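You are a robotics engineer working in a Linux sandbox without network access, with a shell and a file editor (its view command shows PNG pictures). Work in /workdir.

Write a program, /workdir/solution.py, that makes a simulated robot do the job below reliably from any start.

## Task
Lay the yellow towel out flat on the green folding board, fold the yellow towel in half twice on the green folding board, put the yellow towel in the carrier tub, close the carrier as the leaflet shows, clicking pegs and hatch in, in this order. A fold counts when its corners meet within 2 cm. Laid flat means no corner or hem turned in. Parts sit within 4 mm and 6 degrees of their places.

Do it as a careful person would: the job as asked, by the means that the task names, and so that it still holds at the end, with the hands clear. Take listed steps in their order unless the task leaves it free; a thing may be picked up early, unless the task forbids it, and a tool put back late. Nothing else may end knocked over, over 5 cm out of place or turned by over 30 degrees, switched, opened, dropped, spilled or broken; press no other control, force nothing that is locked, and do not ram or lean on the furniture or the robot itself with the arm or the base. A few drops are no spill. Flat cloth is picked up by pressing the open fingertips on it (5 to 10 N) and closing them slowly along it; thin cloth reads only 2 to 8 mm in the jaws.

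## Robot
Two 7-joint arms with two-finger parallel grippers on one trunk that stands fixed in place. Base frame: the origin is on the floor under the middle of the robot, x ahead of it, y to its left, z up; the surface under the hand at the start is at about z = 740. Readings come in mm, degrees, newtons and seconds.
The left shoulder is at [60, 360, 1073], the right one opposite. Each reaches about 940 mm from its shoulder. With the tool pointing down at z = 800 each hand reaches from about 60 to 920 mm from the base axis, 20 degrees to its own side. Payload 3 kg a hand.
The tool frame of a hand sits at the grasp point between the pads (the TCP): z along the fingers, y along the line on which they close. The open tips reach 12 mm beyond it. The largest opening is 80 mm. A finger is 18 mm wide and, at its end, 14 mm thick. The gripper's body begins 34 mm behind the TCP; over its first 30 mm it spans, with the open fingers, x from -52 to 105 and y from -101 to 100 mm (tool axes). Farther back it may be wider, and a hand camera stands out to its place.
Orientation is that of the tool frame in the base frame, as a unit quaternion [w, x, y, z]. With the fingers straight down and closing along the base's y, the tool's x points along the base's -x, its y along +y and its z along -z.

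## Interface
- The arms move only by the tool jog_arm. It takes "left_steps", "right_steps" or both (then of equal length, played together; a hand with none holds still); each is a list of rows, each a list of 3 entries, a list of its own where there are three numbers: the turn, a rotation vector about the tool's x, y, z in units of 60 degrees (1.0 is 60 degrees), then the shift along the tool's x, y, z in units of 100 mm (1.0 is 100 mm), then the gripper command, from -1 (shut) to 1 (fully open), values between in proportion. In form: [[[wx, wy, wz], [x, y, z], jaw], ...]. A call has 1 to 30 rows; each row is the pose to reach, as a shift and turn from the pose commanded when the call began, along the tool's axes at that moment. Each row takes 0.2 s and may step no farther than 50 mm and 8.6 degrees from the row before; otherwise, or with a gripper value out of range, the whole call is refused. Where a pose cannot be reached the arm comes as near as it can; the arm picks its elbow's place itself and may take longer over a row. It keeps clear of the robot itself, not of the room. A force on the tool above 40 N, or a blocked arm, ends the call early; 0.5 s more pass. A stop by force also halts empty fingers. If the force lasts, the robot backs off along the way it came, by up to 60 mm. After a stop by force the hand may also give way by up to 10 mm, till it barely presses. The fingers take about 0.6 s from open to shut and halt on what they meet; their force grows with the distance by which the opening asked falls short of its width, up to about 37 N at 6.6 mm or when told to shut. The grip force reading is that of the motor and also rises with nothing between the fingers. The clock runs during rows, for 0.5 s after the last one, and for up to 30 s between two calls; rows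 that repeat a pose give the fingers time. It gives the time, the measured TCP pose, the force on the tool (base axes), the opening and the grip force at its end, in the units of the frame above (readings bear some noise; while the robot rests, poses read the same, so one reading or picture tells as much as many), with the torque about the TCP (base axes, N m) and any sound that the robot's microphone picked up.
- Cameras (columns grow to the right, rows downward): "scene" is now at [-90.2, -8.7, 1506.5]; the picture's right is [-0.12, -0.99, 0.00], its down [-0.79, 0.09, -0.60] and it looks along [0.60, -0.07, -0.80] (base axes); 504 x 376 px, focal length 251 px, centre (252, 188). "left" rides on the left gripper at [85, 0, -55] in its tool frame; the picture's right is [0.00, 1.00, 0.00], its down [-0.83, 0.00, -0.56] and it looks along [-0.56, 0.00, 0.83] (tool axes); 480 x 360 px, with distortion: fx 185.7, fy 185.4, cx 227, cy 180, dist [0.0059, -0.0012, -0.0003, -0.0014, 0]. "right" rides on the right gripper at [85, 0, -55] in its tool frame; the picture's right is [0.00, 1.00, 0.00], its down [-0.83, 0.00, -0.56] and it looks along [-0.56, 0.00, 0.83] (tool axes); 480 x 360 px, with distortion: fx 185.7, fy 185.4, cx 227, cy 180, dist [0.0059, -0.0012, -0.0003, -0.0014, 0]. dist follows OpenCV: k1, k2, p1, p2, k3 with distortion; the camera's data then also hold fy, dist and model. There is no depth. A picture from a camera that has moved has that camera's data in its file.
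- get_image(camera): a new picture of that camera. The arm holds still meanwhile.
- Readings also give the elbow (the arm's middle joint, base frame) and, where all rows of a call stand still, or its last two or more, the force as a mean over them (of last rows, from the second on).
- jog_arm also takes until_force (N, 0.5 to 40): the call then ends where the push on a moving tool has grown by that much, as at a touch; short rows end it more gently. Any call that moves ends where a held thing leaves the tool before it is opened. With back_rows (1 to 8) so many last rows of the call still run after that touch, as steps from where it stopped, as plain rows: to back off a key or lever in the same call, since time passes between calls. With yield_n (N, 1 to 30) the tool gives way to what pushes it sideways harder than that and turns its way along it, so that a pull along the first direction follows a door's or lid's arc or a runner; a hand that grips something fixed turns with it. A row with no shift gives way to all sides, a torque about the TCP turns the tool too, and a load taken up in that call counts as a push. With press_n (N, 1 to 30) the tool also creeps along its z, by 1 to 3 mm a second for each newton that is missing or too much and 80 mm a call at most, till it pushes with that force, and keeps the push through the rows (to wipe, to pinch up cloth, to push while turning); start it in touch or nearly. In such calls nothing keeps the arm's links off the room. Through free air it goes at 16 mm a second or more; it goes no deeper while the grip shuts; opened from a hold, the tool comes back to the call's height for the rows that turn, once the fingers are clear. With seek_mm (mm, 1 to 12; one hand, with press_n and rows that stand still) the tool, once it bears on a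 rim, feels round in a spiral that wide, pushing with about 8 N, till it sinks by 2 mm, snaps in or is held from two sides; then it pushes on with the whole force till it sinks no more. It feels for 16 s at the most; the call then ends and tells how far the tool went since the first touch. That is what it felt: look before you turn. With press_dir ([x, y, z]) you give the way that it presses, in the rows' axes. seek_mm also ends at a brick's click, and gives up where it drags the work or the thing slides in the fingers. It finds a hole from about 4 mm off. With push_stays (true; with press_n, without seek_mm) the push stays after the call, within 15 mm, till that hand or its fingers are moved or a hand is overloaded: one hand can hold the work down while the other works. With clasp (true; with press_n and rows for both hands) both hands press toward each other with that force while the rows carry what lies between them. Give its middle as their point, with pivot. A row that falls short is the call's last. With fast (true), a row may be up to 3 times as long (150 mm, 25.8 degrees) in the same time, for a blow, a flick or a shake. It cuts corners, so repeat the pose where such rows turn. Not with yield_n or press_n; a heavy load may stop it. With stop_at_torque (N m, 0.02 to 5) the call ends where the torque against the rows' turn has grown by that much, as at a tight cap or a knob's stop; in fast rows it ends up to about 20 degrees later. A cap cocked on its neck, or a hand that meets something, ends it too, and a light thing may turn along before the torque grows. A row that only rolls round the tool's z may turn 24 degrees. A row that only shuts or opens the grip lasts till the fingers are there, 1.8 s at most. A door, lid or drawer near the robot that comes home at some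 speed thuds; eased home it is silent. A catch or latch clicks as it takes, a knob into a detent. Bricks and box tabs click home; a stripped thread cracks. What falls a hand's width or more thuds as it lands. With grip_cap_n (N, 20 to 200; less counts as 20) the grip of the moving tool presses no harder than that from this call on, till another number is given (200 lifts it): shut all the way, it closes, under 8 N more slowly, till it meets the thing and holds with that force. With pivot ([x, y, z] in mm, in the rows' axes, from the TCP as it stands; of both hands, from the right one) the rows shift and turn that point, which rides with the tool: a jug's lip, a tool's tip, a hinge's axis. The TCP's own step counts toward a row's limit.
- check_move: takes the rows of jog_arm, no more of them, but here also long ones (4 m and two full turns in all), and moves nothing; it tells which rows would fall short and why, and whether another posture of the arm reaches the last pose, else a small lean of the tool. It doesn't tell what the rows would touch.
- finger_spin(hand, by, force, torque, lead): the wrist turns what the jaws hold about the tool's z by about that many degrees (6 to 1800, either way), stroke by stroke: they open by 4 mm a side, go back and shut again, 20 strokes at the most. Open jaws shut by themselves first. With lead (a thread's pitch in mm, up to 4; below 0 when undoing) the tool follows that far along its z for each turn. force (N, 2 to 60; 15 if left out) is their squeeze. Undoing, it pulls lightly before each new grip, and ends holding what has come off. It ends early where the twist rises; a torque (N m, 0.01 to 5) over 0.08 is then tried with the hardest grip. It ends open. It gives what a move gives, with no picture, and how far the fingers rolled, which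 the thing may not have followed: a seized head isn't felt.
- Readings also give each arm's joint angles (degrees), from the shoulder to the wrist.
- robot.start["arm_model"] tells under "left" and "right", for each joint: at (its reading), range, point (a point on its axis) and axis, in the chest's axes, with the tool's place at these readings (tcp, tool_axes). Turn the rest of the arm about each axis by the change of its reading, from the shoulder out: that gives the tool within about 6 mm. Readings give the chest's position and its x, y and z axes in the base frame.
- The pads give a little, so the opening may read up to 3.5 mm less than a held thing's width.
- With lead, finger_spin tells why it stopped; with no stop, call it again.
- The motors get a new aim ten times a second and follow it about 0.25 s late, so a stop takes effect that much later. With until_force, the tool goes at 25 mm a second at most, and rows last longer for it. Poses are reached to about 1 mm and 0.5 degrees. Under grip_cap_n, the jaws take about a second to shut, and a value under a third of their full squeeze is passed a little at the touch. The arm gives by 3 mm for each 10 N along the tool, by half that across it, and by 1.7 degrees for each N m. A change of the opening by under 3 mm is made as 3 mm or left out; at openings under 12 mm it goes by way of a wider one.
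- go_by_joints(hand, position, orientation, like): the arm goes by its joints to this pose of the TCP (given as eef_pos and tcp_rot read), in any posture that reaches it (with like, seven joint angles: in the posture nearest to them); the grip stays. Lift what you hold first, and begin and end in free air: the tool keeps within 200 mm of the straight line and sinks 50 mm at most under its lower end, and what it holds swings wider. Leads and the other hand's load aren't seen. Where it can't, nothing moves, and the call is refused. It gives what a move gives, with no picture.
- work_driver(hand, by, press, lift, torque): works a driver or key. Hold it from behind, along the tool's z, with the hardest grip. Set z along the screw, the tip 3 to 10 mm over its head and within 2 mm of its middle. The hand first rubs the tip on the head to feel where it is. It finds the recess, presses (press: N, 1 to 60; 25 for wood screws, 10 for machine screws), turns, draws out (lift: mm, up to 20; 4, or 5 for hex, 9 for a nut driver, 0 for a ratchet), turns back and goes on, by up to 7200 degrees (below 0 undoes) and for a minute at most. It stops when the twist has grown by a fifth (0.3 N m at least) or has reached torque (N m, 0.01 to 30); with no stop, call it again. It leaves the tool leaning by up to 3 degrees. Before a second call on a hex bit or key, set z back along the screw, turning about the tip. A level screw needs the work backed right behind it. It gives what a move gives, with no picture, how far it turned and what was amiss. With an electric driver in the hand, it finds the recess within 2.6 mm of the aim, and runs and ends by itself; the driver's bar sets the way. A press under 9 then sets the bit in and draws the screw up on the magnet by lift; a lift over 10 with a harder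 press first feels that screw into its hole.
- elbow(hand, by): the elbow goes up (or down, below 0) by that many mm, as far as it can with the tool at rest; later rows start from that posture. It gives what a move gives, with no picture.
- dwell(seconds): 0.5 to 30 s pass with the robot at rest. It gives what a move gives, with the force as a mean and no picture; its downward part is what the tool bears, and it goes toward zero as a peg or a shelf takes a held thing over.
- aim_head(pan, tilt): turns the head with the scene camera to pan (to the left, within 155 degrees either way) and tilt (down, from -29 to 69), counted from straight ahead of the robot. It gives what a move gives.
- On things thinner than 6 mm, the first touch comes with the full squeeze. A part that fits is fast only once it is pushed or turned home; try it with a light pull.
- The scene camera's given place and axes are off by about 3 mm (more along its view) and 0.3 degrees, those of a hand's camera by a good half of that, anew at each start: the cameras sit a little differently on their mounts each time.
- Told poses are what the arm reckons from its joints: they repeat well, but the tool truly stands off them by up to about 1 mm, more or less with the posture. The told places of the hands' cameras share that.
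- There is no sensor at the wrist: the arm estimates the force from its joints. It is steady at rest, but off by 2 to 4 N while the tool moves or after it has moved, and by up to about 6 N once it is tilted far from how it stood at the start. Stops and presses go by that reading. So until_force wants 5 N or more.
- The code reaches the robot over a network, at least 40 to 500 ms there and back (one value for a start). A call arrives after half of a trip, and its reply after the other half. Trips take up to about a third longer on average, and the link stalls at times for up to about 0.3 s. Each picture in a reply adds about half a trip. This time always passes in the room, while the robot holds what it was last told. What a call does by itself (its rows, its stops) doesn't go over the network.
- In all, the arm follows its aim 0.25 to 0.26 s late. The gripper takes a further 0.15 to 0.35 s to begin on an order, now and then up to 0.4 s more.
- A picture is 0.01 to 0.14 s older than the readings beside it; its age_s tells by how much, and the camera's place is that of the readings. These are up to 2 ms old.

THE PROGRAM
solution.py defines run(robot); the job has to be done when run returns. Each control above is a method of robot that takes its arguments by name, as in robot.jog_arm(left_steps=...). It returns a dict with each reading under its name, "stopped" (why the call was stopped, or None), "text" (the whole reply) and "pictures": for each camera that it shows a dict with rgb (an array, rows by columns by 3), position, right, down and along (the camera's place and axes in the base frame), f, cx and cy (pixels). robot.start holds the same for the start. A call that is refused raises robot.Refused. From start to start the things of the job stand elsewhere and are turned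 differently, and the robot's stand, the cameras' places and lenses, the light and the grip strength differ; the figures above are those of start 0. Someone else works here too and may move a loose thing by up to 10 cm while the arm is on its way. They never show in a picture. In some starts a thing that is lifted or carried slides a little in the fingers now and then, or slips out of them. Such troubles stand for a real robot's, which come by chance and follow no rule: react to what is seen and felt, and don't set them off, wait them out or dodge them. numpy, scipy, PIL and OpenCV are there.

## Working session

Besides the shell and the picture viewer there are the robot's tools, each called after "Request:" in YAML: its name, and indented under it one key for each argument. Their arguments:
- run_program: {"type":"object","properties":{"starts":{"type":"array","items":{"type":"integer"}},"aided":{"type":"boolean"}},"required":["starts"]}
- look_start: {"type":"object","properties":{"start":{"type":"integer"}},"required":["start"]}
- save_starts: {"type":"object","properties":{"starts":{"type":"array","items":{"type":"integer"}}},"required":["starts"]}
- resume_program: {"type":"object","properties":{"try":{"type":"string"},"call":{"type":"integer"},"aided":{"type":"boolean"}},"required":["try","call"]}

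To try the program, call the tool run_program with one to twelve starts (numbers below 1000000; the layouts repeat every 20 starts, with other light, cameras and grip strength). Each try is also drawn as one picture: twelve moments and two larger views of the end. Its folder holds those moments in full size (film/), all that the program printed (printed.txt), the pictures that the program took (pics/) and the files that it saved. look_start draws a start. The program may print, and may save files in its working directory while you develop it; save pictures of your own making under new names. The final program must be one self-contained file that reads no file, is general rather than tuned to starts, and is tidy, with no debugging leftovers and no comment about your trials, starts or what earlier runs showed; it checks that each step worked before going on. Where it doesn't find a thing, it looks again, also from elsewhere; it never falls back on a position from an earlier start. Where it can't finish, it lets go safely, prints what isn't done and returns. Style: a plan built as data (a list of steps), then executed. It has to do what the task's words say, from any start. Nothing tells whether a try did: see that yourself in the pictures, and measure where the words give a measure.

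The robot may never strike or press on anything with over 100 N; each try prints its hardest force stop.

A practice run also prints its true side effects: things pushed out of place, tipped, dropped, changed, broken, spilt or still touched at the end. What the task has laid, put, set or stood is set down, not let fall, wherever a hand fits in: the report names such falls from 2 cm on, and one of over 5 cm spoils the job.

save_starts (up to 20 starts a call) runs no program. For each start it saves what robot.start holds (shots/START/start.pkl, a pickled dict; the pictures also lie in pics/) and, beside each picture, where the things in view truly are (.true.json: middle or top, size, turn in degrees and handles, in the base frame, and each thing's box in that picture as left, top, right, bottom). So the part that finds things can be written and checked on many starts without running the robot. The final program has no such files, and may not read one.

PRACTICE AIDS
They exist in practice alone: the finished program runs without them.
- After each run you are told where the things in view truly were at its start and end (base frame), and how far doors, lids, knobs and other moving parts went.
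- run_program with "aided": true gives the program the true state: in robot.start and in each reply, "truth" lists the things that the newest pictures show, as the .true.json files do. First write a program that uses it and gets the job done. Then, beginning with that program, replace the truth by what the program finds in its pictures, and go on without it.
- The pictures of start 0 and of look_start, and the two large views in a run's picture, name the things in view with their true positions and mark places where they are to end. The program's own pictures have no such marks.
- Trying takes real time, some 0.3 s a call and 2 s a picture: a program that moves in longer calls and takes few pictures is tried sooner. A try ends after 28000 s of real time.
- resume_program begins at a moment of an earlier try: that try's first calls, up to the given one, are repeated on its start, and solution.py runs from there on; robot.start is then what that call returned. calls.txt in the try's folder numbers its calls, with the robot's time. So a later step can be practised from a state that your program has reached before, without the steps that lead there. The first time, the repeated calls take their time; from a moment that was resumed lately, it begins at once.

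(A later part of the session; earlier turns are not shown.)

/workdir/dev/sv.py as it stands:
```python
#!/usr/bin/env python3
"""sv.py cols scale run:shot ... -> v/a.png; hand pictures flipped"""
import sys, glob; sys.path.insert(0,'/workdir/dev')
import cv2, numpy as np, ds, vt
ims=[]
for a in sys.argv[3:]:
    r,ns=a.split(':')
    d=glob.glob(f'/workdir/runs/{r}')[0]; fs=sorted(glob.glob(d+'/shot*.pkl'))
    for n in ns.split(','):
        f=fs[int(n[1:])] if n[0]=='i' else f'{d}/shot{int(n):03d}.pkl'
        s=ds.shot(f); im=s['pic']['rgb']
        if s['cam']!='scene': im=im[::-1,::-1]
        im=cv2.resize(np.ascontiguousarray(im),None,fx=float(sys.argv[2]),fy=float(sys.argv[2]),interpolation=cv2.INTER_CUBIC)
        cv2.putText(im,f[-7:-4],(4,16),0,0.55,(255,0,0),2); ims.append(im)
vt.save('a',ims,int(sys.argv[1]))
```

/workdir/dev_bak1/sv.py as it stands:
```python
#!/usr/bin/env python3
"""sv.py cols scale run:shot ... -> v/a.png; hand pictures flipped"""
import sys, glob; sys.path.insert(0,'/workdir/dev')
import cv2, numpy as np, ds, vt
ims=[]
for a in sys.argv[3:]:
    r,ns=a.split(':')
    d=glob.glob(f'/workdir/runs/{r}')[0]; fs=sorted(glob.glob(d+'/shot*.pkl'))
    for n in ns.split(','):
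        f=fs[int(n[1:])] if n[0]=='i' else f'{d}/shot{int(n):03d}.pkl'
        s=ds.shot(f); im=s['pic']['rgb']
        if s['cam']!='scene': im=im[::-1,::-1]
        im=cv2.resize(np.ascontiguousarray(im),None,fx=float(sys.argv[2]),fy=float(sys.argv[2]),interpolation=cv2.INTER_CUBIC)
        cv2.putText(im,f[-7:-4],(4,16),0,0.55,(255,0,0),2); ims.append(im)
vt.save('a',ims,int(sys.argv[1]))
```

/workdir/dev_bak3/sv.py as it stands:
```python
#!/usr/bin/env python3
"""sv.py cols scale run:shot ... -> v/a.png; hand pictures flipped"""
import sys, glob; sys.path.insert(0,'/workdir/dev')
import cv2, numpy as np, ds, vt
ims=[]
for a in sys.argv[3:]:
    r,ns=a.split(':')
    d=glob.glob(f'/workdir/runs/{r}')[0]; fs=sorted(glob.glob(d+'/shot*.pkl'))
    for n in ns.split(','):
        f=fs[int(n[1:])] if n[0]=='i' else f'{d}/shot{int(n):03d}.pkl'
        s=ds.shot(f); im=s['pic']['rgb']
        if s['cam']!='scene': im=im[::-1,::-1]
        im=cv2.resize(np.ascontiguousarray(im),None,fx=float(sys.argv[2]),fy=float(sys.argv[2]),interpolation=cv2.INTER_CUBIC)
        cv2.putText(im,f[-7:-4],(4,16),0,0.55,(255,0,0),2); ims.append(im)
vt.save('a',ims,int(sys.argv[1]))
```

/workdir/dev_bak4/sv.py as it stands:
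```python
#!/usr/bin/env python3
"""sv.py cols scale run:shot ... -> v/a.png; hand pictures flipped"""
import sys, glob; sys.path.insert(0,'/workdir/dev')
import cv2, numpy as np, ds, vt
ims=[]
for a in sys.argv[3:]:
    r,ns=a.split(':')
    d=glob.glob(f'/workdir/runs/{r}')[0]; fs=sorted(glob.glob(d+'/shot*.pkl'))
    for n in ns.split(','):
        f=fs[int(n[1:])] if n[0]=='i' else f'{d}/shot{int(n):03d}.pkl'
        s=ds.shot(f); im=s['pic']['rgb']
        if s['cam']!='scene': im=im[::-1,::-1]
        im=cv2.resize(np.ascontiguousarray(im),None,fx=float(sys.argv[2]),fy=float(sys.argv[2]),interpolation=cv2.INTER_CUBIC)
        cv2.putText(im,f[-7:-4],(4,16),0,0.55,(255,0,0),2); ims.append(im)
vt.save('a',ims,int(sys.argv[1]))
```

Request:
run_program:
  starts: [60,61,62,63,64,65,66,67,68,69,70,71]
  aided: true

```text
start 60: the program ran to its end; ended at 361 s after 173 calls; force stops 0; side effects: none; picture: runs/041_start60/film.png
truly, at the start (base frame, mm): yellow towel middle [444.0, 5.0, 764.0], its own corners [[580.0, -128.0, 759.0], [565.0, 176.0, 759.0], [404.0, 37.0, 764.0], [322.0, -129.0, 759.0]], 77% lying open; green folding board top [422.0, -27.0, 756.0], turned 91.0 degrees; carrier tub top [448.0, 328.0, 744.0], turned -90.0 degrees; carrier cover middle [466.0, -421.0, 795.0], turned 179.0 degrees; drinking bottle middle [643.0, 29.0, 757.0], turned 43.0 degrees; cover peg middle [653.0, 325.0, 750.0], turned 34.0 degrees; cover peg middle [649.0, 112.0, 750.0], turned 96.0 degrees; feeding hatch middle [657.0, -285.0, 776.0], turned 102.0 degrees; bottle block middle [650.0, -253.0, 757.0], turned -78.0 degrees; carrier tub middle [448.0, 328.0, 771.0], turned -90.0 degrees; peg block middle [635.0, 213.0, 751.0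], turned -90.0 degrees; leaflet middle [813.0, 35.0, 873.0], turned -90.0 degrees; green folding board middle [422.0, -27.0, 748.0], turned -89.0 degrees
truly, at the end (base frame, mm): yellow towel middle [484.0, 322.0, 764.0], its own corners [[550.0, 378.0, 758.0], [537.0, 368.0, 749.0], [549.0, 372.0, 751.0], [558.0, 366.0, 759.0]], 21% lying open; green folding board top [422.0, -27.0, 756.0], turned 91.0 degrees; carrier tub top [448.0, 328.0, 744.0], turned -90.0 degrees; carrier cover middle [466.0, -421.0, 795.0], turned 179.0 degrees; drinking bottle middle [643.0, 29.0, 757.0], turned 43.0 degrees; cover peg middle [653.0, 325.0, 750.0], turned 34.0 degrees; cover peg middle [649.0, 112.0, 750.0], turned 96.0 degrees; feeding hatch middle [657.0, -285.0, 776.0], turned 102.0 degrees; carrier tub middle [448.0, 328.0, 771.0], turned -90.0 degrees; peg block middle [635.0, 213.0, 751.0], turned -90.0 degrees; green folding board middle [422.0, -27.0, 748.0], turned -89.0 degrees; leaflet middle [813.0, 35.0, 873.0], turned -90.0 degrees
truly, parts that move: door lever turns from 0 (shut) to 40 (open) degrees: -0 at the start, -0 to -0 on the way, -0 at the end
0 steps left

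start 61: the program ran to its end; ended at 331 s after 164 calls; force stops 0; side effects: none; picture: runs/041_start61/film.png
truly, at the start (base frame, mm): yellow towel middle [541.0, -67.0, 764.0], its own corners [[672.0, -204.0, 759.0], [666.0, 101.0, 759.0], [501.0, -34.0, 764.0], [415.0, -198.0, 759.0]], 77% lying open; green folding board top [533.0, -49.0, 756.0], turned 90.0 degrees; carrier tub top [548.0, 278.0, 744.0], turned -90.0 degrees; carrier cover middle [489.0, -441.0, 795.0], turned -1.0 degrees; drinking bottle middle [801.0, -411.0, 757.0], turned 103.0 degrees; cover peg middle [838.0, 141.0, 750.0], turned 162.0 degrees; cover peg middle [725.0, -133.0, 750.0], turned 121.0 degrees; feeding hatch middle [745.0, -279.0, 776.0], turned 97.0 degrees; carrier tub middle [548.0, 278.0, 771.0], turned -90.0 degrees; peg block middle [735.0, 163.0, 751.0], turned -90.0 degrees; green folding board middle [533.0, -49.0, 748.0], turned -90.0 degrees
truly, at the end (base frame, mm): yellow towel middle [567.0, 270.0, 763.0], its own corners [[638.0, 335.0, 772.0], [617.0, 346.0, 749.0], [620.0, 350.0, 754.0], [630.0, 335.0, 769.0]], 23% lying open; green folding board top [533.0, -49.0, 756.0], turned 90.0 degrees; carrier tub top [548.0, 278.0, 744.0], turned -90.0 degrees; carrier cover middle [489.0, -441.0, 795.0], turned -1.0 degrees; drinking bottle middle [801.0, -411.0, 757.0], turned 103.0 degrees; cover peg middle [838.0, 141.0, 750.0], turned 162.0 degrees; feeding hatch middle [745.0, -279.0, 776.0], turned 97.0 degrees; carrier tub middle [548.0, 278.0, 771.0], turned -90.0 degrees; peg block middle [735.0, 163.0, 751.0], turned -90.0 degrees; green folding board middle [533.0, -49.0, 748.0], turned -90.0 degrees
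0 steps left

start 62: the program ran to its end; ended at 461 s after 217 calls; force stops 0; side effects: none; picture: runs/041_start62/film.png
truly, at the start (base frame, mm): yellow towel middle [579.0, 70.0, 764.0], its own corners [[714.0, -65.0, 759.0], [702.0, 240.0, 759.0], [539.0, 103.0, 764.0], [456.0, -63.0, 759.0]], 78% lying open; green folding board top [588.0, 98.0, 756.0], turned 90.0 degrees; carrier tub top [598.0, 428.0, 744.0], turned -90.0 degrees; carrier cover middle [598.0, -237.0, 795.0], turned -90.0 degrees; drinking bottle middle [780.0, 149.0, 757.0], turned 172.0 degrees; cover peg middle [837.0, 356.0, 750.0], turned -93.0 degrees; cover peg middle [814.0, 235.0, 750.0], turned -111.0 degrees; feeding hatch middle [791.0, -150.0, 776.0], turned 93.0 degrees; carrier tub middle [598.0, 428.0, 771.0], turned -90.0 degrees; bottle block middle [790.0, -117.0, 757.0], turned -87.0 degrees; green folding board middle [588.0, 98.0, 748.0], turned -90.0 degrees; peg block middle [785.0, 313.0, 751.0], turned -90.0 degrees; leaflet middle [962.0, 81.0, 873.0], turned -87.0 degrees
truly, at the end (base frame, mm): yellow towel middle [615.0, 413.0, 761.0], its own corners [[672.0, 485.0, 765.0], [652.0, 507.0, 747.0], [674.0, 498.0, 752.0], [680.0, 487.0, 760.0]], 24% lying open; green folding board top [588.0, 98.0, 756.0], turned 90.0 degrees; carrier tub top [598.0, 428.0, 744.0], turned -90.0 degrees; carrier cover middle [567.0, -307.0, 795.0], turned -90.0 degrees; drinking bottle middle [780.0, 149.0, 757.0], turned 172.0 degrees; cover peg middle [837.0, 356.0, 750.0], turned -93.0 degrees; feeding hatch middle [791.0, -150.0, 776.0], turned 93.0 degrees; carrier tub middle [598.0, 428.0, 771.0], turned -90.0 degrees; peg block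 middle [785.0, 313.0, 751.0], turned -90.0 degrees; green folding board middle [588.0, 98.0, 748.0], turned -90.0 degrees
0 steps left

start 63: the program ran to its end; ended at 354 s after 173 calls; force stops 0; side effects: none; picture: runs/041_start63/film.png
truly, at the start (base frame, mm): yellow towel middle [494.0, -95.0, 764.0], its own corners [[630.0, -228.0, 758.0], [615.0, 76.0, 759.0], [454.0, -63.0, 764.0], [372.0, -229.0, 759.0]], 77% lying open; green folding board top [470.0, -97.0, 756.0], turned 89.0 degrees; carrier tub top [498.0, 228.0, 744.0], turned -90.0 degrees; carrier cover middle [474.0, -508.0, 795.0], turned -167.0 degrees; drinking bottle middle [687.0, -255.0, 790.0], turned -97.0 degrees; cover peg middle [694.0, 270.0, 750.0], turned 6.0 degrees; cover peg middle [772.0, 200.0, 750.0], turned 0.0 degrees; feeding hatch middle [679.0, -325.0, 776.0], turned 83.0 degrees; carrier tub middle [498.0, 228.0, 771.0], turned -90.0 degrees; green folding board middle [470.0, -97.0, 748.0], turned -91.0 degrees; peg block middle [685.0, 113.0, 751.0], turned -90.0 degrees; bottle block middle [683.0, -293.0, 757.0], turned -97.0 degrees; leaflet middle [847.0, -102.0, 873.0], turned -87.0 degrees
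truly, at the end (base frame, mm): yellow towel middle [479.0, 254.0, 766.0], its own corners [[417.0, 204.0, 780.0], [434.0, 201.0, 749.0], [423.0, 192.0, 757.0], [414.0, 202.0, 770.0]], 19% lying open; green folding board top [470.0, -97.0, 756.0], turned 89.0 degrees; carrier cover middle [474.0, -508.0, 795.0], turned -167.0 degrees; drinking bottle middle [687.0, -255.0, 790.0], turned -97.0 degrees; cover peg middle [694.0, 270.0, 750.0], turned 6.0 degrees; cover peg middle [772.0, 200.0, 750.0], turned 0.0 degrees; feeding hatch middle [679.0, -325.0, 776.0], turned 83.0 degrees; carrier tub middle [498.0, 228.0, 771.0], turned -90.0 degrees; peg block middle [685.0, 113.0, 751.0], turned -90.0 degrees; green folding board middle [470.0, -97.0, 748.0], turned -91.0 degrees; leaflet middle [847.0, -102.0, 873.0], turned -87.0 degrees
truly, parts that move: door lever turns from 0 (shut) to 40 (open) degrees: -0 at the start, -0 to -0 on the way, -0 at the end
0 steps left

start 64: the program ran to its end; ended at 384 s after 167 calls; force stops 0; side effects: none; picture: runs/041_start64/film.png
truly, at the start (base frame, mm): yellow towel middle [529.0, -53.0, 764.0], its own corners [[666.0, -186.0, 759.0], [649.0, 119.0, 759.0], [489.0, -21.0, 764.0], [408.0, -188.0, 759.0]], 78% lying open; green folding board top [525.0, -53.0, 756.0], turned 92.0 degrees; carrier tub top [548.0, 278.0, 744.0], turned -90.0 degrees; carrier cover middle [505.0, -450.0, 795.0], turned 102.0 degrees; drinking bottle middle [766.0, -143.0, 757.0], turned 57.0 degrees; cover peg middle [756.0, 49.0, 750.0], turned 151.0 degrees; cover peg middle [740.0, -13.0, 750.0], turned -149.0 degrees; feeding hatch middle [751.0, -320.0, 776.0], turned 94.0 degrees; carrier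 tub middle [548.0, 278.0, 771.0], turned -90.0 degrees; peg block middle [735.0, 163.0, 751.0], turned -90.0 degrees; bottle block middle [748.0, -287.0, 757.0], turned -86.0 degrees; green folding board middle [525.0, -53.0, 748.0], turned -88.0 degrees; leaflet middle [913.0, -80.0, 873.0], turned -93.0 degrees
truly, at the end (base frame, mm): yellow towel middle [572.0, 265.0, 763.0], its own corners [[634.0, 322.0, 774.0], [615.0, 338.0, 747.0], [633.0, 336.0, 756.0], [641.0, 331.0, 763.0]], 21% lying open; green folding board top [525.0, -53.0, 756.0], turned 92.0 degrees; carrier tub top [548.0, 278.0, 744.0], turned -90.0 degrees; carrier cover middle [505.0, -450.0, 795.0], turned 102.0 degrees; drinking bottle middle [766.0, -143.0, 757.0], turned 57.0 degrees; cover peg middle [756.0, 49.0, 750.0], turned 151.0 degrees; cover peg middle [740.0, -13.0, 750.0], turned -149.0 degrees; feeding hatch middle [751.0, -320.0, 776.0], turned 94.0 degrees; carrier tub middle [548.0, 278.0, 771.0], turned -90.0 degrees; peg block middle [735.0, 163.0, 751.0], turned -90.0 degrees; green folding board middle [525.0, -53.0, 748.0], turned -88.0 degrees
truly, parts that move: door lever turns from 0 (shut) to 40 (open) degrees: -0 at the start, -0 to -0 on the way, -0 at the end
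0 steps left

start 65: the program ran to its end; ended at 378 s after 175 calls; force stops 0; side effects: none; picture: runs/041_start65/film.png
truly, at the start (base frame, mm): yellow towel middle [594.0, 105.0, 764.0], its own corners [[730.0, -28.0, 759.0], [715.0, 276.0, 759.0], [554.0, 137.0, 764.0], [472.0, -29.0, 759.0]], 77% lying open; green folding board top [588.0, 98.0, 756.0], turned 90.0 degrees; carrier tub top [598.0, 428.0, 744.0], turned -90.0 degrees; carrier cover middle [614.0, -295.0, 795.0], turned 4.0 degrees; drinking bottle middle [777.0, 82.0, 757.0], turned -166.0 degrees; cover peg middle [819.0, 424.0, 750.0], turned -57.0 degrees; cover peg middle [803.0, -2.0, 750.0], turned -20.0 degrees; feeding hatch middle [790.0, -156.0, 776.0], turned 92.0 degrees; carrier tub middle [598.0, 428.0, 771.0], turned -90.0 degrees; bottle block middle [789.0, -123.0, 757.0], turned -88.0 degrees; green folding board middle [588.0, 98.0, 748.0], turned -90.0 degrees; peg block middle [785.0, 313.0, 751.0], turned -90.0 degrees; leaflet middle [965.0, 27.0, 873.0], turned -92.0 degrees
truly, at the end (base frame, mm): yellow towel middle [620.0, 423.0, 763.0], its own corners [[702.0, 475.0, 775.0], [681.0, 475.0, 761.0], [689.0, 483.0, 765.0], [695.0, 479.0, 771.0]], 23% lying open; green folding board top [588.0, 98.0, 756.0], turned 90.0 degrees; carrier tub top [598.0, 428.0, 744.0], turned -90.0 degrees; carrier cover middle [614.0, -295.0, 795.0], turned 4.0 degrees; drinking bottle middle [777.0, 82.0, 757.0], turned -166.0 degrees; cover peg middle [819.0, 424.0, 750.0], turned -57.0 degrees; feeding hatch middle [790.0, -156.0, 776.0], turned 92.0 degrees; carrier tub middle [598.0, 428.0, 771.0], turned -90.0 degrees; peg block middle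 [785.0, 313.0, 751.0], turned -90.0 degrees; green folding board middle [588.0, 98.0, 748.0], turned -90.0 degrees
0 steps left

start 66: the program ran to its end; ended at 391 s after 174 calls; force stops 1, the hardest at 40 N; side effects: none; picture: runs/041_start66/film.png
truly, at the start (base frame, mm): yellow towel middle [537.0, -95.0, 764.0], its own corners [[665.0, -235.0, 759.0], [666.0, 70.0, 759.0], [498.0, -61.0, 764.0], [408.0, -223.0, 759.0]], 76% lying open; green folding board top [538.0, -102.0, 756.0], turned 90.0 degrees; carrier tub top [548.0, 228.0, 744.0], turned -90.0 degrees; carrier cover middle [553.0, -537.0, 795.0], turned -176.0 degrees; drinking bottle middle [743.0, 16.0, 757.0], turned 135.0 degrees; cover peg middle [774.0, 193.0, 750.0], turned 43.0 degrees; cover peg middle [741.0, -111.0, 750.0], turned -50.0 degrees; feeding hatch middle [751.0, -356.0, 776.0], turned 93.0 degrees; carrier tub middle [548.0, 228.0, 771.0], turned -90.0 degrees; peg block middle [735.0, 113.0, 751.0], turned -90.0 degrees; green folding board middle [538.0, -102.0, 748.0], turned -90.0 degrees; bottle block middle [750.0, -323.0, 757.0], turned -87.0 degrees
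truly, at the end (base frame, mm): yellow towel middle [577.0, 215.0, 763.0], its own corners [[645.0, 269.0, 784.0], [635.0, 275.0, 758.0], [646.0, 278.0, 767.0], [649.0, 274.0, 778.0]], 22% lying open; green folding board top [538.0, -102.0, 756.0], turned 90.0 degrees; carrier tub top [548.0, 228.0, 744.0], turned -90.0 degrees; carrier cover middle [553.0, -537.0, 795.0], turned -176.0 degrees; drinking bottle middle [743.0, 16.0, 757.0], turned 135.0 degrees; cover peg middle [774.0, 193.0, 750.0], turned 43.0 degrees; cover peg middle [741.0, -111.0, 750.0], turned -50.0 degrees; feeding hatch middle [751.0, -356.0, 776.0], turned 93.0 degrees; carrier tub middle [548.0, 228.0, 771.0], turned -90.0 degrees; peg block middle [735.0, 113.0, 751.0], turned -90.0 degrees; green folding board middle [538.0, -102.0, 748.0], turned -90.0 degrees; leaflet middle [921.0, -74.0, 873.0], turned -87.0 degrees
truly, parts that move: door lever turns from 0 (shut) to 40 (open) degrees: -0 at the start, -0 to -0 on the way, -0 at the end
0 steps left

start 67: the program ran to its end; ended at 490 s after 218 calls; force stops 0; side effects: none; picture: runs/041_start67/film.png
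truly, at the start (base frame, mm): yellow towel middle [544.0, 105.0, 764.0], its own corners [[680.0, -28.0, 759.0], [665.0, 276.0, 759.0], [504.0, 137.0, 764.0], [422.0, -29.0, 759.0]], 77% lying open; green folding board top [526.0, 98.0, 756.0], turned 89.0 degrees; carrier tub top [548.0, 428.0, 744.0], turned -90.0 degrees; carrier cover middle [616.0, -346.0, 795.0], turned -83.0 degrees; drinking bottle middle [783.0, 76.0, 757.0], turned -34.0 degrees; cover peg middle [781.0, 198.0, 750.0], turned -135.0 degrees; cover peg middle [772.0, 418.0, 750.0], turned 138.0 degrees; feeding hatch middle [764.0, -99.0, 776.0], turned 103.0 degrees; carrier tub middle [548.0, 428.0, 771.0], turned -90.0 degrees; bottle block middle [757.0, -67.0, 757.0], turned -77.0 degrees; green folding board middle [526.0, 98.0, 748.0], turned -91.0 degrees; peg block middle [735.0, 313.0, 751.0], turned -90.0 degrees; leaflet middle [920.0, 111.0, 873.0], turned -91.0 degrees
truly, at the end (base frame, mm): yellow towel middle [569.0, 402.0, 764.0], its own corners [[604.0, 493.0, 764.0], [603.0, 493.0, 747.0], [602.0, 500.0, 751.0], [617.0, 492.0, 761.0]], 22% lying open; green folding board top [526.0, 97.0, 756.0], turned 89.0 degrees; carrier tub top [548.0, 428.0, 744.0], turned -90.0 degrees; carrier cover middle [616.0, -346.0, 795.0], turned -83.0 degrees; drinking bottle middle [783.0, 76.0, 757.0], turned -34.0 degrees; cover peg middle [772.0, 418.0, 750.0], turned 138.0 degrees; feeding hatch middle [764.0, -99.0, 776.0], turned 103.0 degrees; carrier tub middle [548.0, 428.0, 771.0], turned -90.0 degrees; peg block middle [735.0, 313.0, 751.0], turned -90.0 degrees; green folding board middle [526.0, 97.0, 748.0], turned -91.0 degrees; leaflet middle [920.0, 111.0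, 873.0], turned -91.0 degrees
0 steps left

start 68: the program ran to its end; ended at 500 s after 228 calls; force stops 0; side effects: none; picture: runs/041_start68/film.png
truly, at the start (base frame, mm): yellow towel middle [435.0, 110.0, 764.0], its own corners [[575.0, -19.0, 759.0], [550.0, 285.0, 759.0], [394.0, 141.0, 764.0], [317.0, -28.0, 759.0]], 77% lying open; green folding board top [438.0, 98.0, 756.0], turned 90.0 degrees; carrier tub top [448.0, 428.0, 744.0], turned -90.0 degrees; carrier cover middle [437.0, -243.0, 795.0], turned -91.0 degrees; drinking bottle middle [635.0, -87.0, 790.0], turned -90.0 degrees; cover peg middle [703.0, 370.0, 750.0], turned -170.0 degrees; cover peg middle [649.0, 187.0, 750.0], turned -170.0 degrees; feeding hatch middle [635.0, -158.0, 776.0], turned 90.0 degrees; peg block middle [635.0, 313.0, 751.0], turned -90.0 degrees; carrier tub middle [448.0, 428.0, 771.0], turned -90.0 degrees; green folding board middle [438.0, 98.0, 748.0], turned -90.0 degrees; bottle block middle [635.0, -125.0, 757.0], turned -90.0 degrees; leaflet middle [802.0, 29.0, 873.0], turned -95.0 degrees
truly, at the end (base frame, mm): yellow towel middle [468.0, 403.0, 768.0], its own corners [[513.0, 484.0, 766.0], [528.0, 463.0, 747.0], [521.0, 493.0, 748.0], [527.0, 484.0, 759.0]], 22% lying open; green folding board top [438.0, 98.0, 756.0], turned 90.0 degrees; carrier tub top [448.0, 428.0, 744.0], turned -90.0 degrees; carrier cover middle [426.0, -338.0, 795.0], turned -90.0 degrees; drinking bottle middle [635.0, -87.0, 790.0], turned -90.0 degrees; cover peg middle [703.0, 370.0, 750.0], turned -170.0 degrees; cover peg middle [649.0, 187.0, 750.0], turned -170.0 degrees; feeding hatch middle [635.0, -158.0, 776.0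], turned 90.0 degrees
Could not make room for the second fold: the cover has moved.
Could not see that the towel lies in the tub: the towel does not lie in the tub.
Could not put the towel in the tub: there is no room to work at [414. 394. 827.].
Could not put the towel in the tub: there is no room to work at [414. 397. 827.].
Could not put the towel in the tub: there is no room to work at [414. 397. 827.].
Could not put the towel in the tub: there is no room to work at [414. 396. 827.].
2 steps left

start 69: the program ran to its end; ended at 360 s after 167 calls; force stops 0; side effects: none; picture: runs/041_start69/film.png
truly, at the start (base frame, mm): yellow towel middle [433.0, -56.0, 764.0], its own corners [[570.0, -188.0, 759.0], [553.0, 117.0, 759.0], [393.0, -24.0, 764.0], [312.0, -191.0, 759.0]], 77% lying open; green folding board top [434.0, -47.0, 756.0], turned 89.0 degrees; carrier tub top [448.0, 278.0, 744.0], turned -90.0 degrees; carrier cover middle [445.0, -463.0, 795.0], turned -88.0 degrees; drinking bottle middle [634.0, -127.0, 757.0], turned 137.0 degrees; cover peg middle [639.0, -17.0, 750.0], turned 143.0 degrees; cover peg middle [668.0, 57.0, 750.0], turned -6.0 degrees; feeding hatch middle [638.0, -294.0, 776.0], turned 92.0 degrees; peg block middle [635.0, 163.0, 751.0], turned -90.0 degrees; carrier tub middle [448.0, 278.0, 771.0], turned -90.0 degrees; bottle block middle [637.0, -261.0, 757.0], turned -88.0 degrees; green folding board middle [434.0, -47.0, 748.0], turned -91.0 degrees; leaflet middle [819.0, -79.0, 873.0], turned -90.0 degrees
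truly, at the end (base frame, mm): yellow towel middle [421.0, 286.0, 764.0], its own corners [[354.0, 236.0, 776.0], [363.0, 230.0, 751.0], [350.0, 237.0, 761.0], [350.0, 237.0, 767.0]], 21% lying open; green folding board top [434.0, -47.0, 756.0], turned 89.0 degrees; carrier tub top [448.0, 278.0, 744.0], turned -90.0 degrees; carrier cover middle [445.0, -463.0, 795.0], turned -88.0 degrees; drinking bottle middle [634.0, -127.0, 757.0], turned 137.0 degrees; cover peg middle [639.0, -17.0, 750.0], turned 143.0 degrees; cover peg middle [668.0, 57.0, 750.0], turned -6.0 degrees; feeding hatch middle [638.0, -294.0, 776.0], turned 92.0 degrees; carrier tub middle [448.0, 278.0, 771.0], turned -90.0 degrees; peg block middle [635.0, 163.0, 751.0], turned -90.0 degrees; green folding board middle [434.0, -47.0, 748.0], turned -91.0 degrees
0 steps left

start 70: the program ran to its end; ended at 336 s after 159 calls; force stops 0; side effects: none; picture: runs/041_start70/film.png
truly, at the start (base frame, mm): yellow towel middle [485.0, -55.0, 764.0], its own corners [[613.0, -196.0, 759.0], [615.0, 109.0, 759.0], [446.0, -21.0, 764.0], [355.0, -182.0, 759.0]], 76% lying open; green folding board top [481.0, -53.0, 756.0], turned 91.0 degrees; carrier tub top [498.0, 278.0, 744.0], turned -90.0 degrees; carrier cover middle [503.0, -449.0, 795.0], turned -174.0 degrees; drinking bottle middle [690.0, -158.0, 757.0], turned 116.0 degrees; cover peg middle [694.0, -33.0, 750.0], turned -150.0 degrees; cover peg middle [767.0, 146.0, 750.0], turned 22.0 degrees; feeding hatch middle [700.0, -315.0, 776.0], turned 87.0 degrees; carrier tub middle [498.0, 278.0, 771.0], turned -90.0 degrees; peg block middle [685.0, 163.0, 751.0], turned -90.0 degrees; green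 folding board middle [481.0, -53.0, 748.0], turned -89.0 degrees; bottle block middle [702.0, -282.0, 757.0], turned -93.0 degrees; leaflet middle [866.0, -140.0, 873.0], turned -94.0 degrees
truly, at the end (base frame, mm): yellow towel middle [517.0, 272.0, 762.0], its own corners [[581.0, 334.0, 776.0], [575.0, 328.0, 747.0], [582.0, 345.0, 756.0], [591.0, 337.0, 768.0]], 23% lying open; green folding board top [481.0, -53.0, 756.0], turned 91.0 degrees; carrier tub top [498.0, 278.0, 744.0], turned -90.0 degrees; carrier cover middle [503.0, -449.0, 795.0], turned -174.0 degrees; drinking bottle middle [690.0, -158.0, 757.0], turned 116.0 degrees; cover peg middle [694.0, -33.0, 750.0], turned -150.0 degrees; cover peg middle [767.0, 146.0, 750.0], turned 22.0 degrees; feeding hatch middle [700.0, -315.0, 776.0], turned 87.0 degrees; carrier tub middle [498.0, 278.0, 771.0], turned -90.0 degrees; peg block middle [685.0, 163.0, 751.0], turned -90.0 degrees; green folding board middle [481.0, -53.0, 748.0], turned -89.0 degrees
truly, parts that move: door lever turns from 0 (shut) to 40 (open) degrees: -0 at the start, -0 to -0 on the way, -0 at the end
0 steps left

start 71: the program ran to its end; ended at 488 s after 234 calls; force stops 0; side effects: none; picture: runs/041_start71/film.png
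truly, at the start (base frame, mm): yellow towel middle [488.0, -14.0, 764.0], its own corners [[620.0, -151.0, 759.0], [613.0, 154.0, 759.0], [448.0, 19.0, 764.0], [362.0, -145.0, 759.0]], 78% lying open; green folding board top [488.0, -2.0, 756.0], turned 90.0 degrees; carrier tub top [498.0, 328.0, 744.0], turned -90.0 degrees; carrier cover middle [498.0, -337.0, 795.0], turned -90.0 degrees; drinking bottle middle [781.0, -301.0, 757.0], turned 166.0 degrees; cover peg middle [702.0, 113.0, 750.0], turned 134.0 degrees; cover peg middle [690.0, 29.0, 750.0], turned -80.0 degrees; feeding hatch middle [685.0, -250.0, 776.0], turned 90.0 degrees; bottle block middle [685.0, -217.0, 757.0], turned -90.0 degrees; peg block middle [685.0, 213.0, 751.0], turned -90.0 degrees; carrier tub middle [498.0, 328.0, 771.0], turned -90.0 degrees; green folding board middle [488.0, -2.0, 748.0], turned -90.0 degrees; leaflet middle [847.0, 24.0, 873.0], turned -90.0 degrees
truly, at the end (base frame, mm): yellow towel middle [528.0, 293.0, 768.0], its own corners [[577.0, 372.0, 764.0], [566.0, 377.0, 747.0], [577.0, 387.0, 752.0], [580.0, 373.0, 759.0]], 21% lying open; green folding board top [488.0, -2.0, 756.0], turned 90.0 degrees; carrier tub top [498.0, 328.0, 744.0], turned -90.0 degrees; carrier cover middle [525.0, -408.0, 795.0], turned -90.0 degrees; drinking bottle middle [781.0, -301.0, 757.0], turned 166.0 degrees; cover peg middle [702.0, 113.0, 750.0], turned 134.0 degrees; cover peg middle [690.0, 29.0, 750.0], turned -80.0 degrees; feeding hatch middle [685.0, -250.0, 776.0], turned 90.0 degrees
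Could not see that the towel lies in the tub: the towel does not lie in the tub.
Could not put the towel in the tub: there is no room to work at [478. 301. 827.].
Could not put the towel in the tub: there is no room to work at [479. 302. 827.].
Could not put the towel in the tub: there is no room to work at [477. 302. 827.].
Could not put the towel in the tub: there is no room to work at [478. 302. 827.].
2 steps left
```

```bash
cd /workdir/dev; for d in /workdir/runs/041_start*; do echo "== $(basename $d) $(grep VARIANT $d/log.txt)"; awk '/^== put/{p=1} p' $d/log.txt | grep -E "TRUE4|INTUB|stopped|TROUBLE" | sed 's/TRUE4 //' | head -9 | cut -c1-130; done; python3 sv.py 4 0.9 $(for s in 60 61 62 63 64 65 66 67 68 69 70 71; do echo 041_start$s:$(grep -B12 -m1 INTUB /workdir/runs/041_start$s/log.txt | grep picture | tail -1 | sed 's/#//; s/ .*//'); done)
```

```text
== 041_start60 VARIANT (0.2, 62, ((0, 0), (18, 15)))
   BL [413,169,759] TL [-6,1,7] TR [1,6,13] BR [-1,-5,18] GAP 11.2
   BL [439,163,764] TL [-5,1,5] TR [-9,3,21] BR [-6,-4,25] GAP 9.5
   BL [529,354,766] TL [1,-1,9] TR [4,0,23] BR [-6,-14,43] GAP 17.2
   BL [535,361,756] TL [5,6,2] TR [12,4,12] BR [7,0,26] GAP 12.6
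    | stopped in row 11 (left hand): the force on the tool changed by as much as was asked; the commanded pose now lies on the row
   BL [536,366,752] TL [9,4,3] TR [17,0,13] BR [-1,-12,43] GAP 21.6
    | stopped in row 12 (left hand): the force on the tool changed by as much as was asked; the commanded pose now lies on the row
   BL [537,368,750] TL [12,4,1] TR [21,-2,10] BR [9,5,44] GAP 21.1
   BL [537,368,749] TL [12,4,2] TR [21,-2,10] BR [13,10,9] GAP 21.1
== 041_start61 VARIANT (0.28, 62, ((0, 0), (18, 25)))
   BL [471,142,759] TL [-13,0,5] TR [-4,4,12] BR [-5,-8,18] GAP 13.0
   BL [481,134,759] TL [-6,-3,4] TR [-7,1,19] BR [6,-4,42] GAP 13.9
   BL [615,319,774] TL [5,-2,7] TR [9,-11,21] BR [2,-22,31] GAP 22.1
   BL [624,329,766] TL [2,3,9] TR [4,-4,19] BR [4,-22,24] GAP 25.1
    | stopped in row 13 (left hand): the force on the tool changed by as much as was asked; the commanded pose now lies on the row
   BL [621,337,756] TL [3,6,8] TR [9,-8,24] BR [-8,-16,36] GAP 24.6
   BL [617,345,749] TL [3,5,5] TR [13,-10,20] BR [25,-15,38] GAP 29.7
   BL [617,346,749] TL [3,4,5] TR [13,-11,20] BR [21,-11,23] GAP 23.7
INTUB [79.1,67.6]
== 041_start62 VARIANT (0.2, 62, ((15, 10), (-10, 0)))
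   BL [524,289,759] TL [-5,1,7] TR [4,2,13] BR [2,-7,19] GAP 10.6
   BL [555,282,766] TL [-5,2,6] TR [-9,1,19] BR [-6,-4,38] GAP 9.1
   BL [678,453,765] TL [4,-1,8] TR [0,-1,20] BR [-8,-7,39] GAP 13.4
   BL [652,507,747] TL [21,-9,5] TR [27,-20,12] BR [20,-24,18] GAP 33.6
   BL [652,507,747] TL [21,-9,5] TR [28,-21,13] BR [20,-23,18] GAP 35.0
   BL [652,507,747] TL [22,-9,5] TR [28,-20,13] BR [20,-22,18] GAP 34.4
   BL [652,507,747] TL [22,-9,5] TR [28,-20,13] BR [20,-22,18] GAP 34.4
INTUB [82.2,77.2]
== 041_start63 VARIANT (0.14, 62, ((0, 0), (18, 5)))
   BL [450,100,759] TL [-8,1,7] TR [1,3,13] BR [-1,-6,19] GAP 9.9
   BL [473,92,764] TL [1,3,10] TR [-1,8,16] BR [-3,4,41] GAP 8.1
   BL [437,218,765] TL [-2,8,13] TR [-3,5,18] BR [0,19,46] GAP 19.0
   BL [437,209,751] TL [-5,-17,14] TR [-12,-8,21] BR [-11,-4,35] GAP 17.7
    | stopped in row 12 (right hand): the force on the tool changed by as much as was asked; the commanded pose now lies on the ro
   BL [435,203,749] TL [-10,-11,12] TR [-19,-1,21] BR [-15,2,32] GAP 19.0
    | stopped in row 13 (right hand): the force on the tool changed by as much as was asked; the commanded pose now lies on the ro
   BL [434,201,749] TL [-11,-9,8] TR [-20,1,21] BR [-17,3,31] GAP 20.0
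   BL [434,201,749] TL [-11,-9,8] TR [-20,1,21] BR [-17,3,31] GAP 20.0
== 041_start64 VARIANT (0.2, 62, ((0, 0), (18, 15)))
   BL [460,141,759] TL [-10,-1,5] TR [-5,5,12] BR [-11,-9,18] GAP 15.2
   BL [469,133,761] TL [-1,-1,9] TR [-3,3,23] BR [1,-4,41] GAP 8.1
   BL [623,314,771] TL [5,-6,7] TR [9,-8,21] BR [-1,-21,39] GAP 21.0
   BL [617,331,747] TL [14,1,9] TR [22,-3,18] BR [17,-11,34] GAP 22.2
   BL [616,338,747] TL [17,-3,10] TR [25,-8,18] BR [18,-17,29] GAP 26.2
   BL [615,338,747] TL [18,-2,9] TR [26,-7,16] BR [19,-16,27] GAP 26.9
   BL [615,338,747] TL [18,-2,9] TR [26,-7,16] BR [19,-16,27] GAP 26.9
INTUB [82.1,64.4]
== 041_start65 VARIANT (0.28, 62, ((0, 0), (18, 25)))
   BL [526,295,759] TL [-9,0,6] TR [-2,5,13] BR [-1,-5,18] GAP 10.0
   BL [537,287,760] TL [-6,-3,6] TR [-7,2,21] BR [8,-3,43] GAP 15.8
   BL [671,465,770] TL [1,-1,9] TR [4,-10,27] BR [-2,-21,36] GAP 21.1
   BL [682,469,768] TL [3,11,9] TR [8,6,15] BR [-2,-3,23] GAP 14.9
    | stopped in row 12 (left hand): the force on the tool changed by as much as was asked; the commanded pose now lies on the row
   BL [680,473,766] TL [4,10,5] TR [9,5,12] BR [-4,-8,32] GAP 19.7
    | stopped in row 13 (left hand): the force on the tool changed by as much as was asked; the commanded pose now lies on the row
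   BL [682,475,762] TL [7,8,4] TR [13,3,10] BR [22,-3,24] GAP 22.2
   BL [681,475,761] TL [8,8,4] TR [14,4,10] BR [21,0,14] GAP 21.0
== 041_start66 VARIANT (0.2, 62, ((15, 10), (-10, 0)))
   BL [483,100,759] TL [-4,6,7] TR [1,5,13] BR [-3,-4,19] GAP 10.0
    | stopped in row 5 (left hand): the force on the tool passed its limit at 40 N (the readings are from after the stop); the com
   BL [504,91,766] TL [-5,6,13] TR [-5,2,25] BR [1,-2,43] GAP 10.0
   BL [626,258,770] TL [7,0,9] TR [2,-3,20] BR [-5,-13,39] GAP 17.7
   BL [631,273,761] TL [9,3,5] TR [12,0,16] BR [10,-9,27] GAP 13.5
    | stopped in row 13 (left hand): the force on the tool changed by as much as was asked; the commanded pose now lies on the row
   BL [633,274,757] TL [10,4,10] TR [13,-1,20] BR [9,-7,27] GAP 13.0
    | stopped in row 13 (left hand): the force on the tool changed by as much as was asked; the commanded pose now lies on the row
   BL [635,275,758] TL [11,3,9] TR [14,-1,20] BR [10,-6,26] GAP 14.0
== 041_start67 VARIANT (0.14, 62, ((0, 0), (18, 5)))
   BL [462,291,759] TL [-4,1,6] TR [1,8,12] BR [-2,-5,18] GAP 13.3
   BL [492,287,761] TL [-3,0,9] TR [-11,3,27] BR [-9,-4,39] GAP 11.4
   BL [627,448,764] TL [1,-2,9] TR [-13,-1,30] BR [-10,-4,38] GAP 14.0
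   BL [603,493,747] TL [0,6,4] TR [15,-1,15] BR [1,-1,19] GAP 16.6
   BL [603,493,747] TL [-1,6,4] TR [15,-1,14] BR [1,-1,17] GAP 17.5
   BL [603,493,747] TL [-1,7,4] TR [14,-1,14] BR [1,0,17] GAP 17.0
   BL [603,493,747] TL [-1,7,4] TR [14,-1,14] BR [1,0,17] GAP 17.0
INTUB [85.5,88.4]
== 041_start68 VARIANT (0.2, 62, ((0, 0), (18, 15)))
   BL [429,287,759] TL [-8,0,7] TR [0,7,13] BR [-3,-7,20] GAP 14.3
   BL [450,280,765] TL [1,4,8] TR [-2,10,14] BR [-7,0,40] GAP 11.2
   BL [527,460,747] TL [-8,-1,23] TR [6,-9,37] BR [-11,-17,63] GAP 20.2
   BL [529,463,747] TL [-8,28,3] TR [-2,20,15] BR [-16,19,24] GAP 29.1
   BL [529,463,747] TL [-8,30,2] TR [-2,21,12] BR [-15,20,21] GAP 31.0
   BL [528,463,747] TL [-7,30,1] TR [-1,21,12] BR [-15,21,19] GAP 30.8
   BL [528,463,747] TL [-7,30,1] TR [-1,21,12] BR [-15,21,19] GAP 30.8
INTUB [80.5,111.5]
TROUBLE Trouble('the towel does not lie in the tub') 
== 041_start69 VARIANT (0.28, 62, ((0, 0), (18, 25)))
   BL [427,145,759] TL [-7,2,7] TR [0,1,13] BR [-2,-9,18] GAP 12.1
   BL [446,137,760] TL [-5,-1,3] TR [-6,-1,20] BR [2,-2,44] GAP 8.1
   BL [378,243,771] TL [-2,1,7] TR [-5,7,19] BR [-4,24,38] GAP 24.3
   BL [364,235,764] TL [-9,4,7] TR [-7,4,14] BR [-4,6,29] GAP 9.8
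    | stopped in row 13 (right hand): the force on the tool changed by as much as was asked; the commanded pose now lies on the ro
   BL [361,234,757] TL [-9,3,8] TR [-8,3,14] BR [-4,3,25] GAP 9.5
   BL [363,230,751] TL [-13,7,10] TR [-13,7,16] BR [-9,6,25] GAP 14.8
   BL [363,230,751] TL [-13,7,10] TR [-13,7,16] BR [-9,6,25] GAP 14.8
INTUB [84.6,61.]
== 041_start70 VARIANT (0.2, 62, ((15, 10), (-10, 0)))
   BL [459,148,759] TL [-10,0,6] TR [-3,5,13] BR [-6,-7,18] GAP 12.4
   BL [477,142,760] TL [-2,0,9] TR [-5,1,23] BR [-7,-6,30] GAP 9.2
   BL [571,308,767] TL [0,-1,12] TR [4,-2,25] BR [-6,-7,39] GAP 11.2
   BL [574,328,747] TL [5,9,7] TR [14,6,20] BR [5,4,31] GAP 15.2
    | stopped in row 13 (left hand): the force on the tool changed by as much as was asked; the commanded pose now lies on the row
   BL [575,328,747] TL [6,16,8] TR [15,9,21] BR [5,6,29] GAP 17.5
    | stopped in row 14 (left hand): the force on the tool changed by as much as was asked; the commanded pose now lies on the row
   BL [575,328,747] TL [7,17,9] TR [16,9,21] BR [6,6,29] GAP 18.4
   BL [575,328,747] TL [7,17,9] TR [16,9,21] BR [6,6,29] GAP 18.4
== 041_start71 VARIANT (0.14, 62, ((0, 0), (18, 5)))
   BL [454,196,759] TL [-7,6,7] TR [-5,0,13] BR [-3,-6,20] GAP 12.6
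   BL [478,193,759] TL [-3,6,11] TR [-4,-1,19] BR [2,-5,41] GAP 12.1
   BL [579,350,759] TL [6,-4,16] TR [-2,-5,23] BR [-7,-15,40] GAP 17.0
   BL [566,377,747] TL [10,8,4] TR [12,-5,14] BR [11,-10,21] GAP 18.0
   BL [566,377,747] TL [10,10,5] TR [14,-5,12] BR [11,-7,18] GAP 17.0
   BL [566,377,747] TL [11,10,5] TR [14,-4,12] BR [11,-5,17] GAP 15.0
   BL [566,377,747] TL [11,10,5] TR [14,-4,12] BR [11,-5,17] GAP 15.0
INTUB [91.3,105.6]
TROUBLE Trouble('the towel does not lie in the tub') 
```

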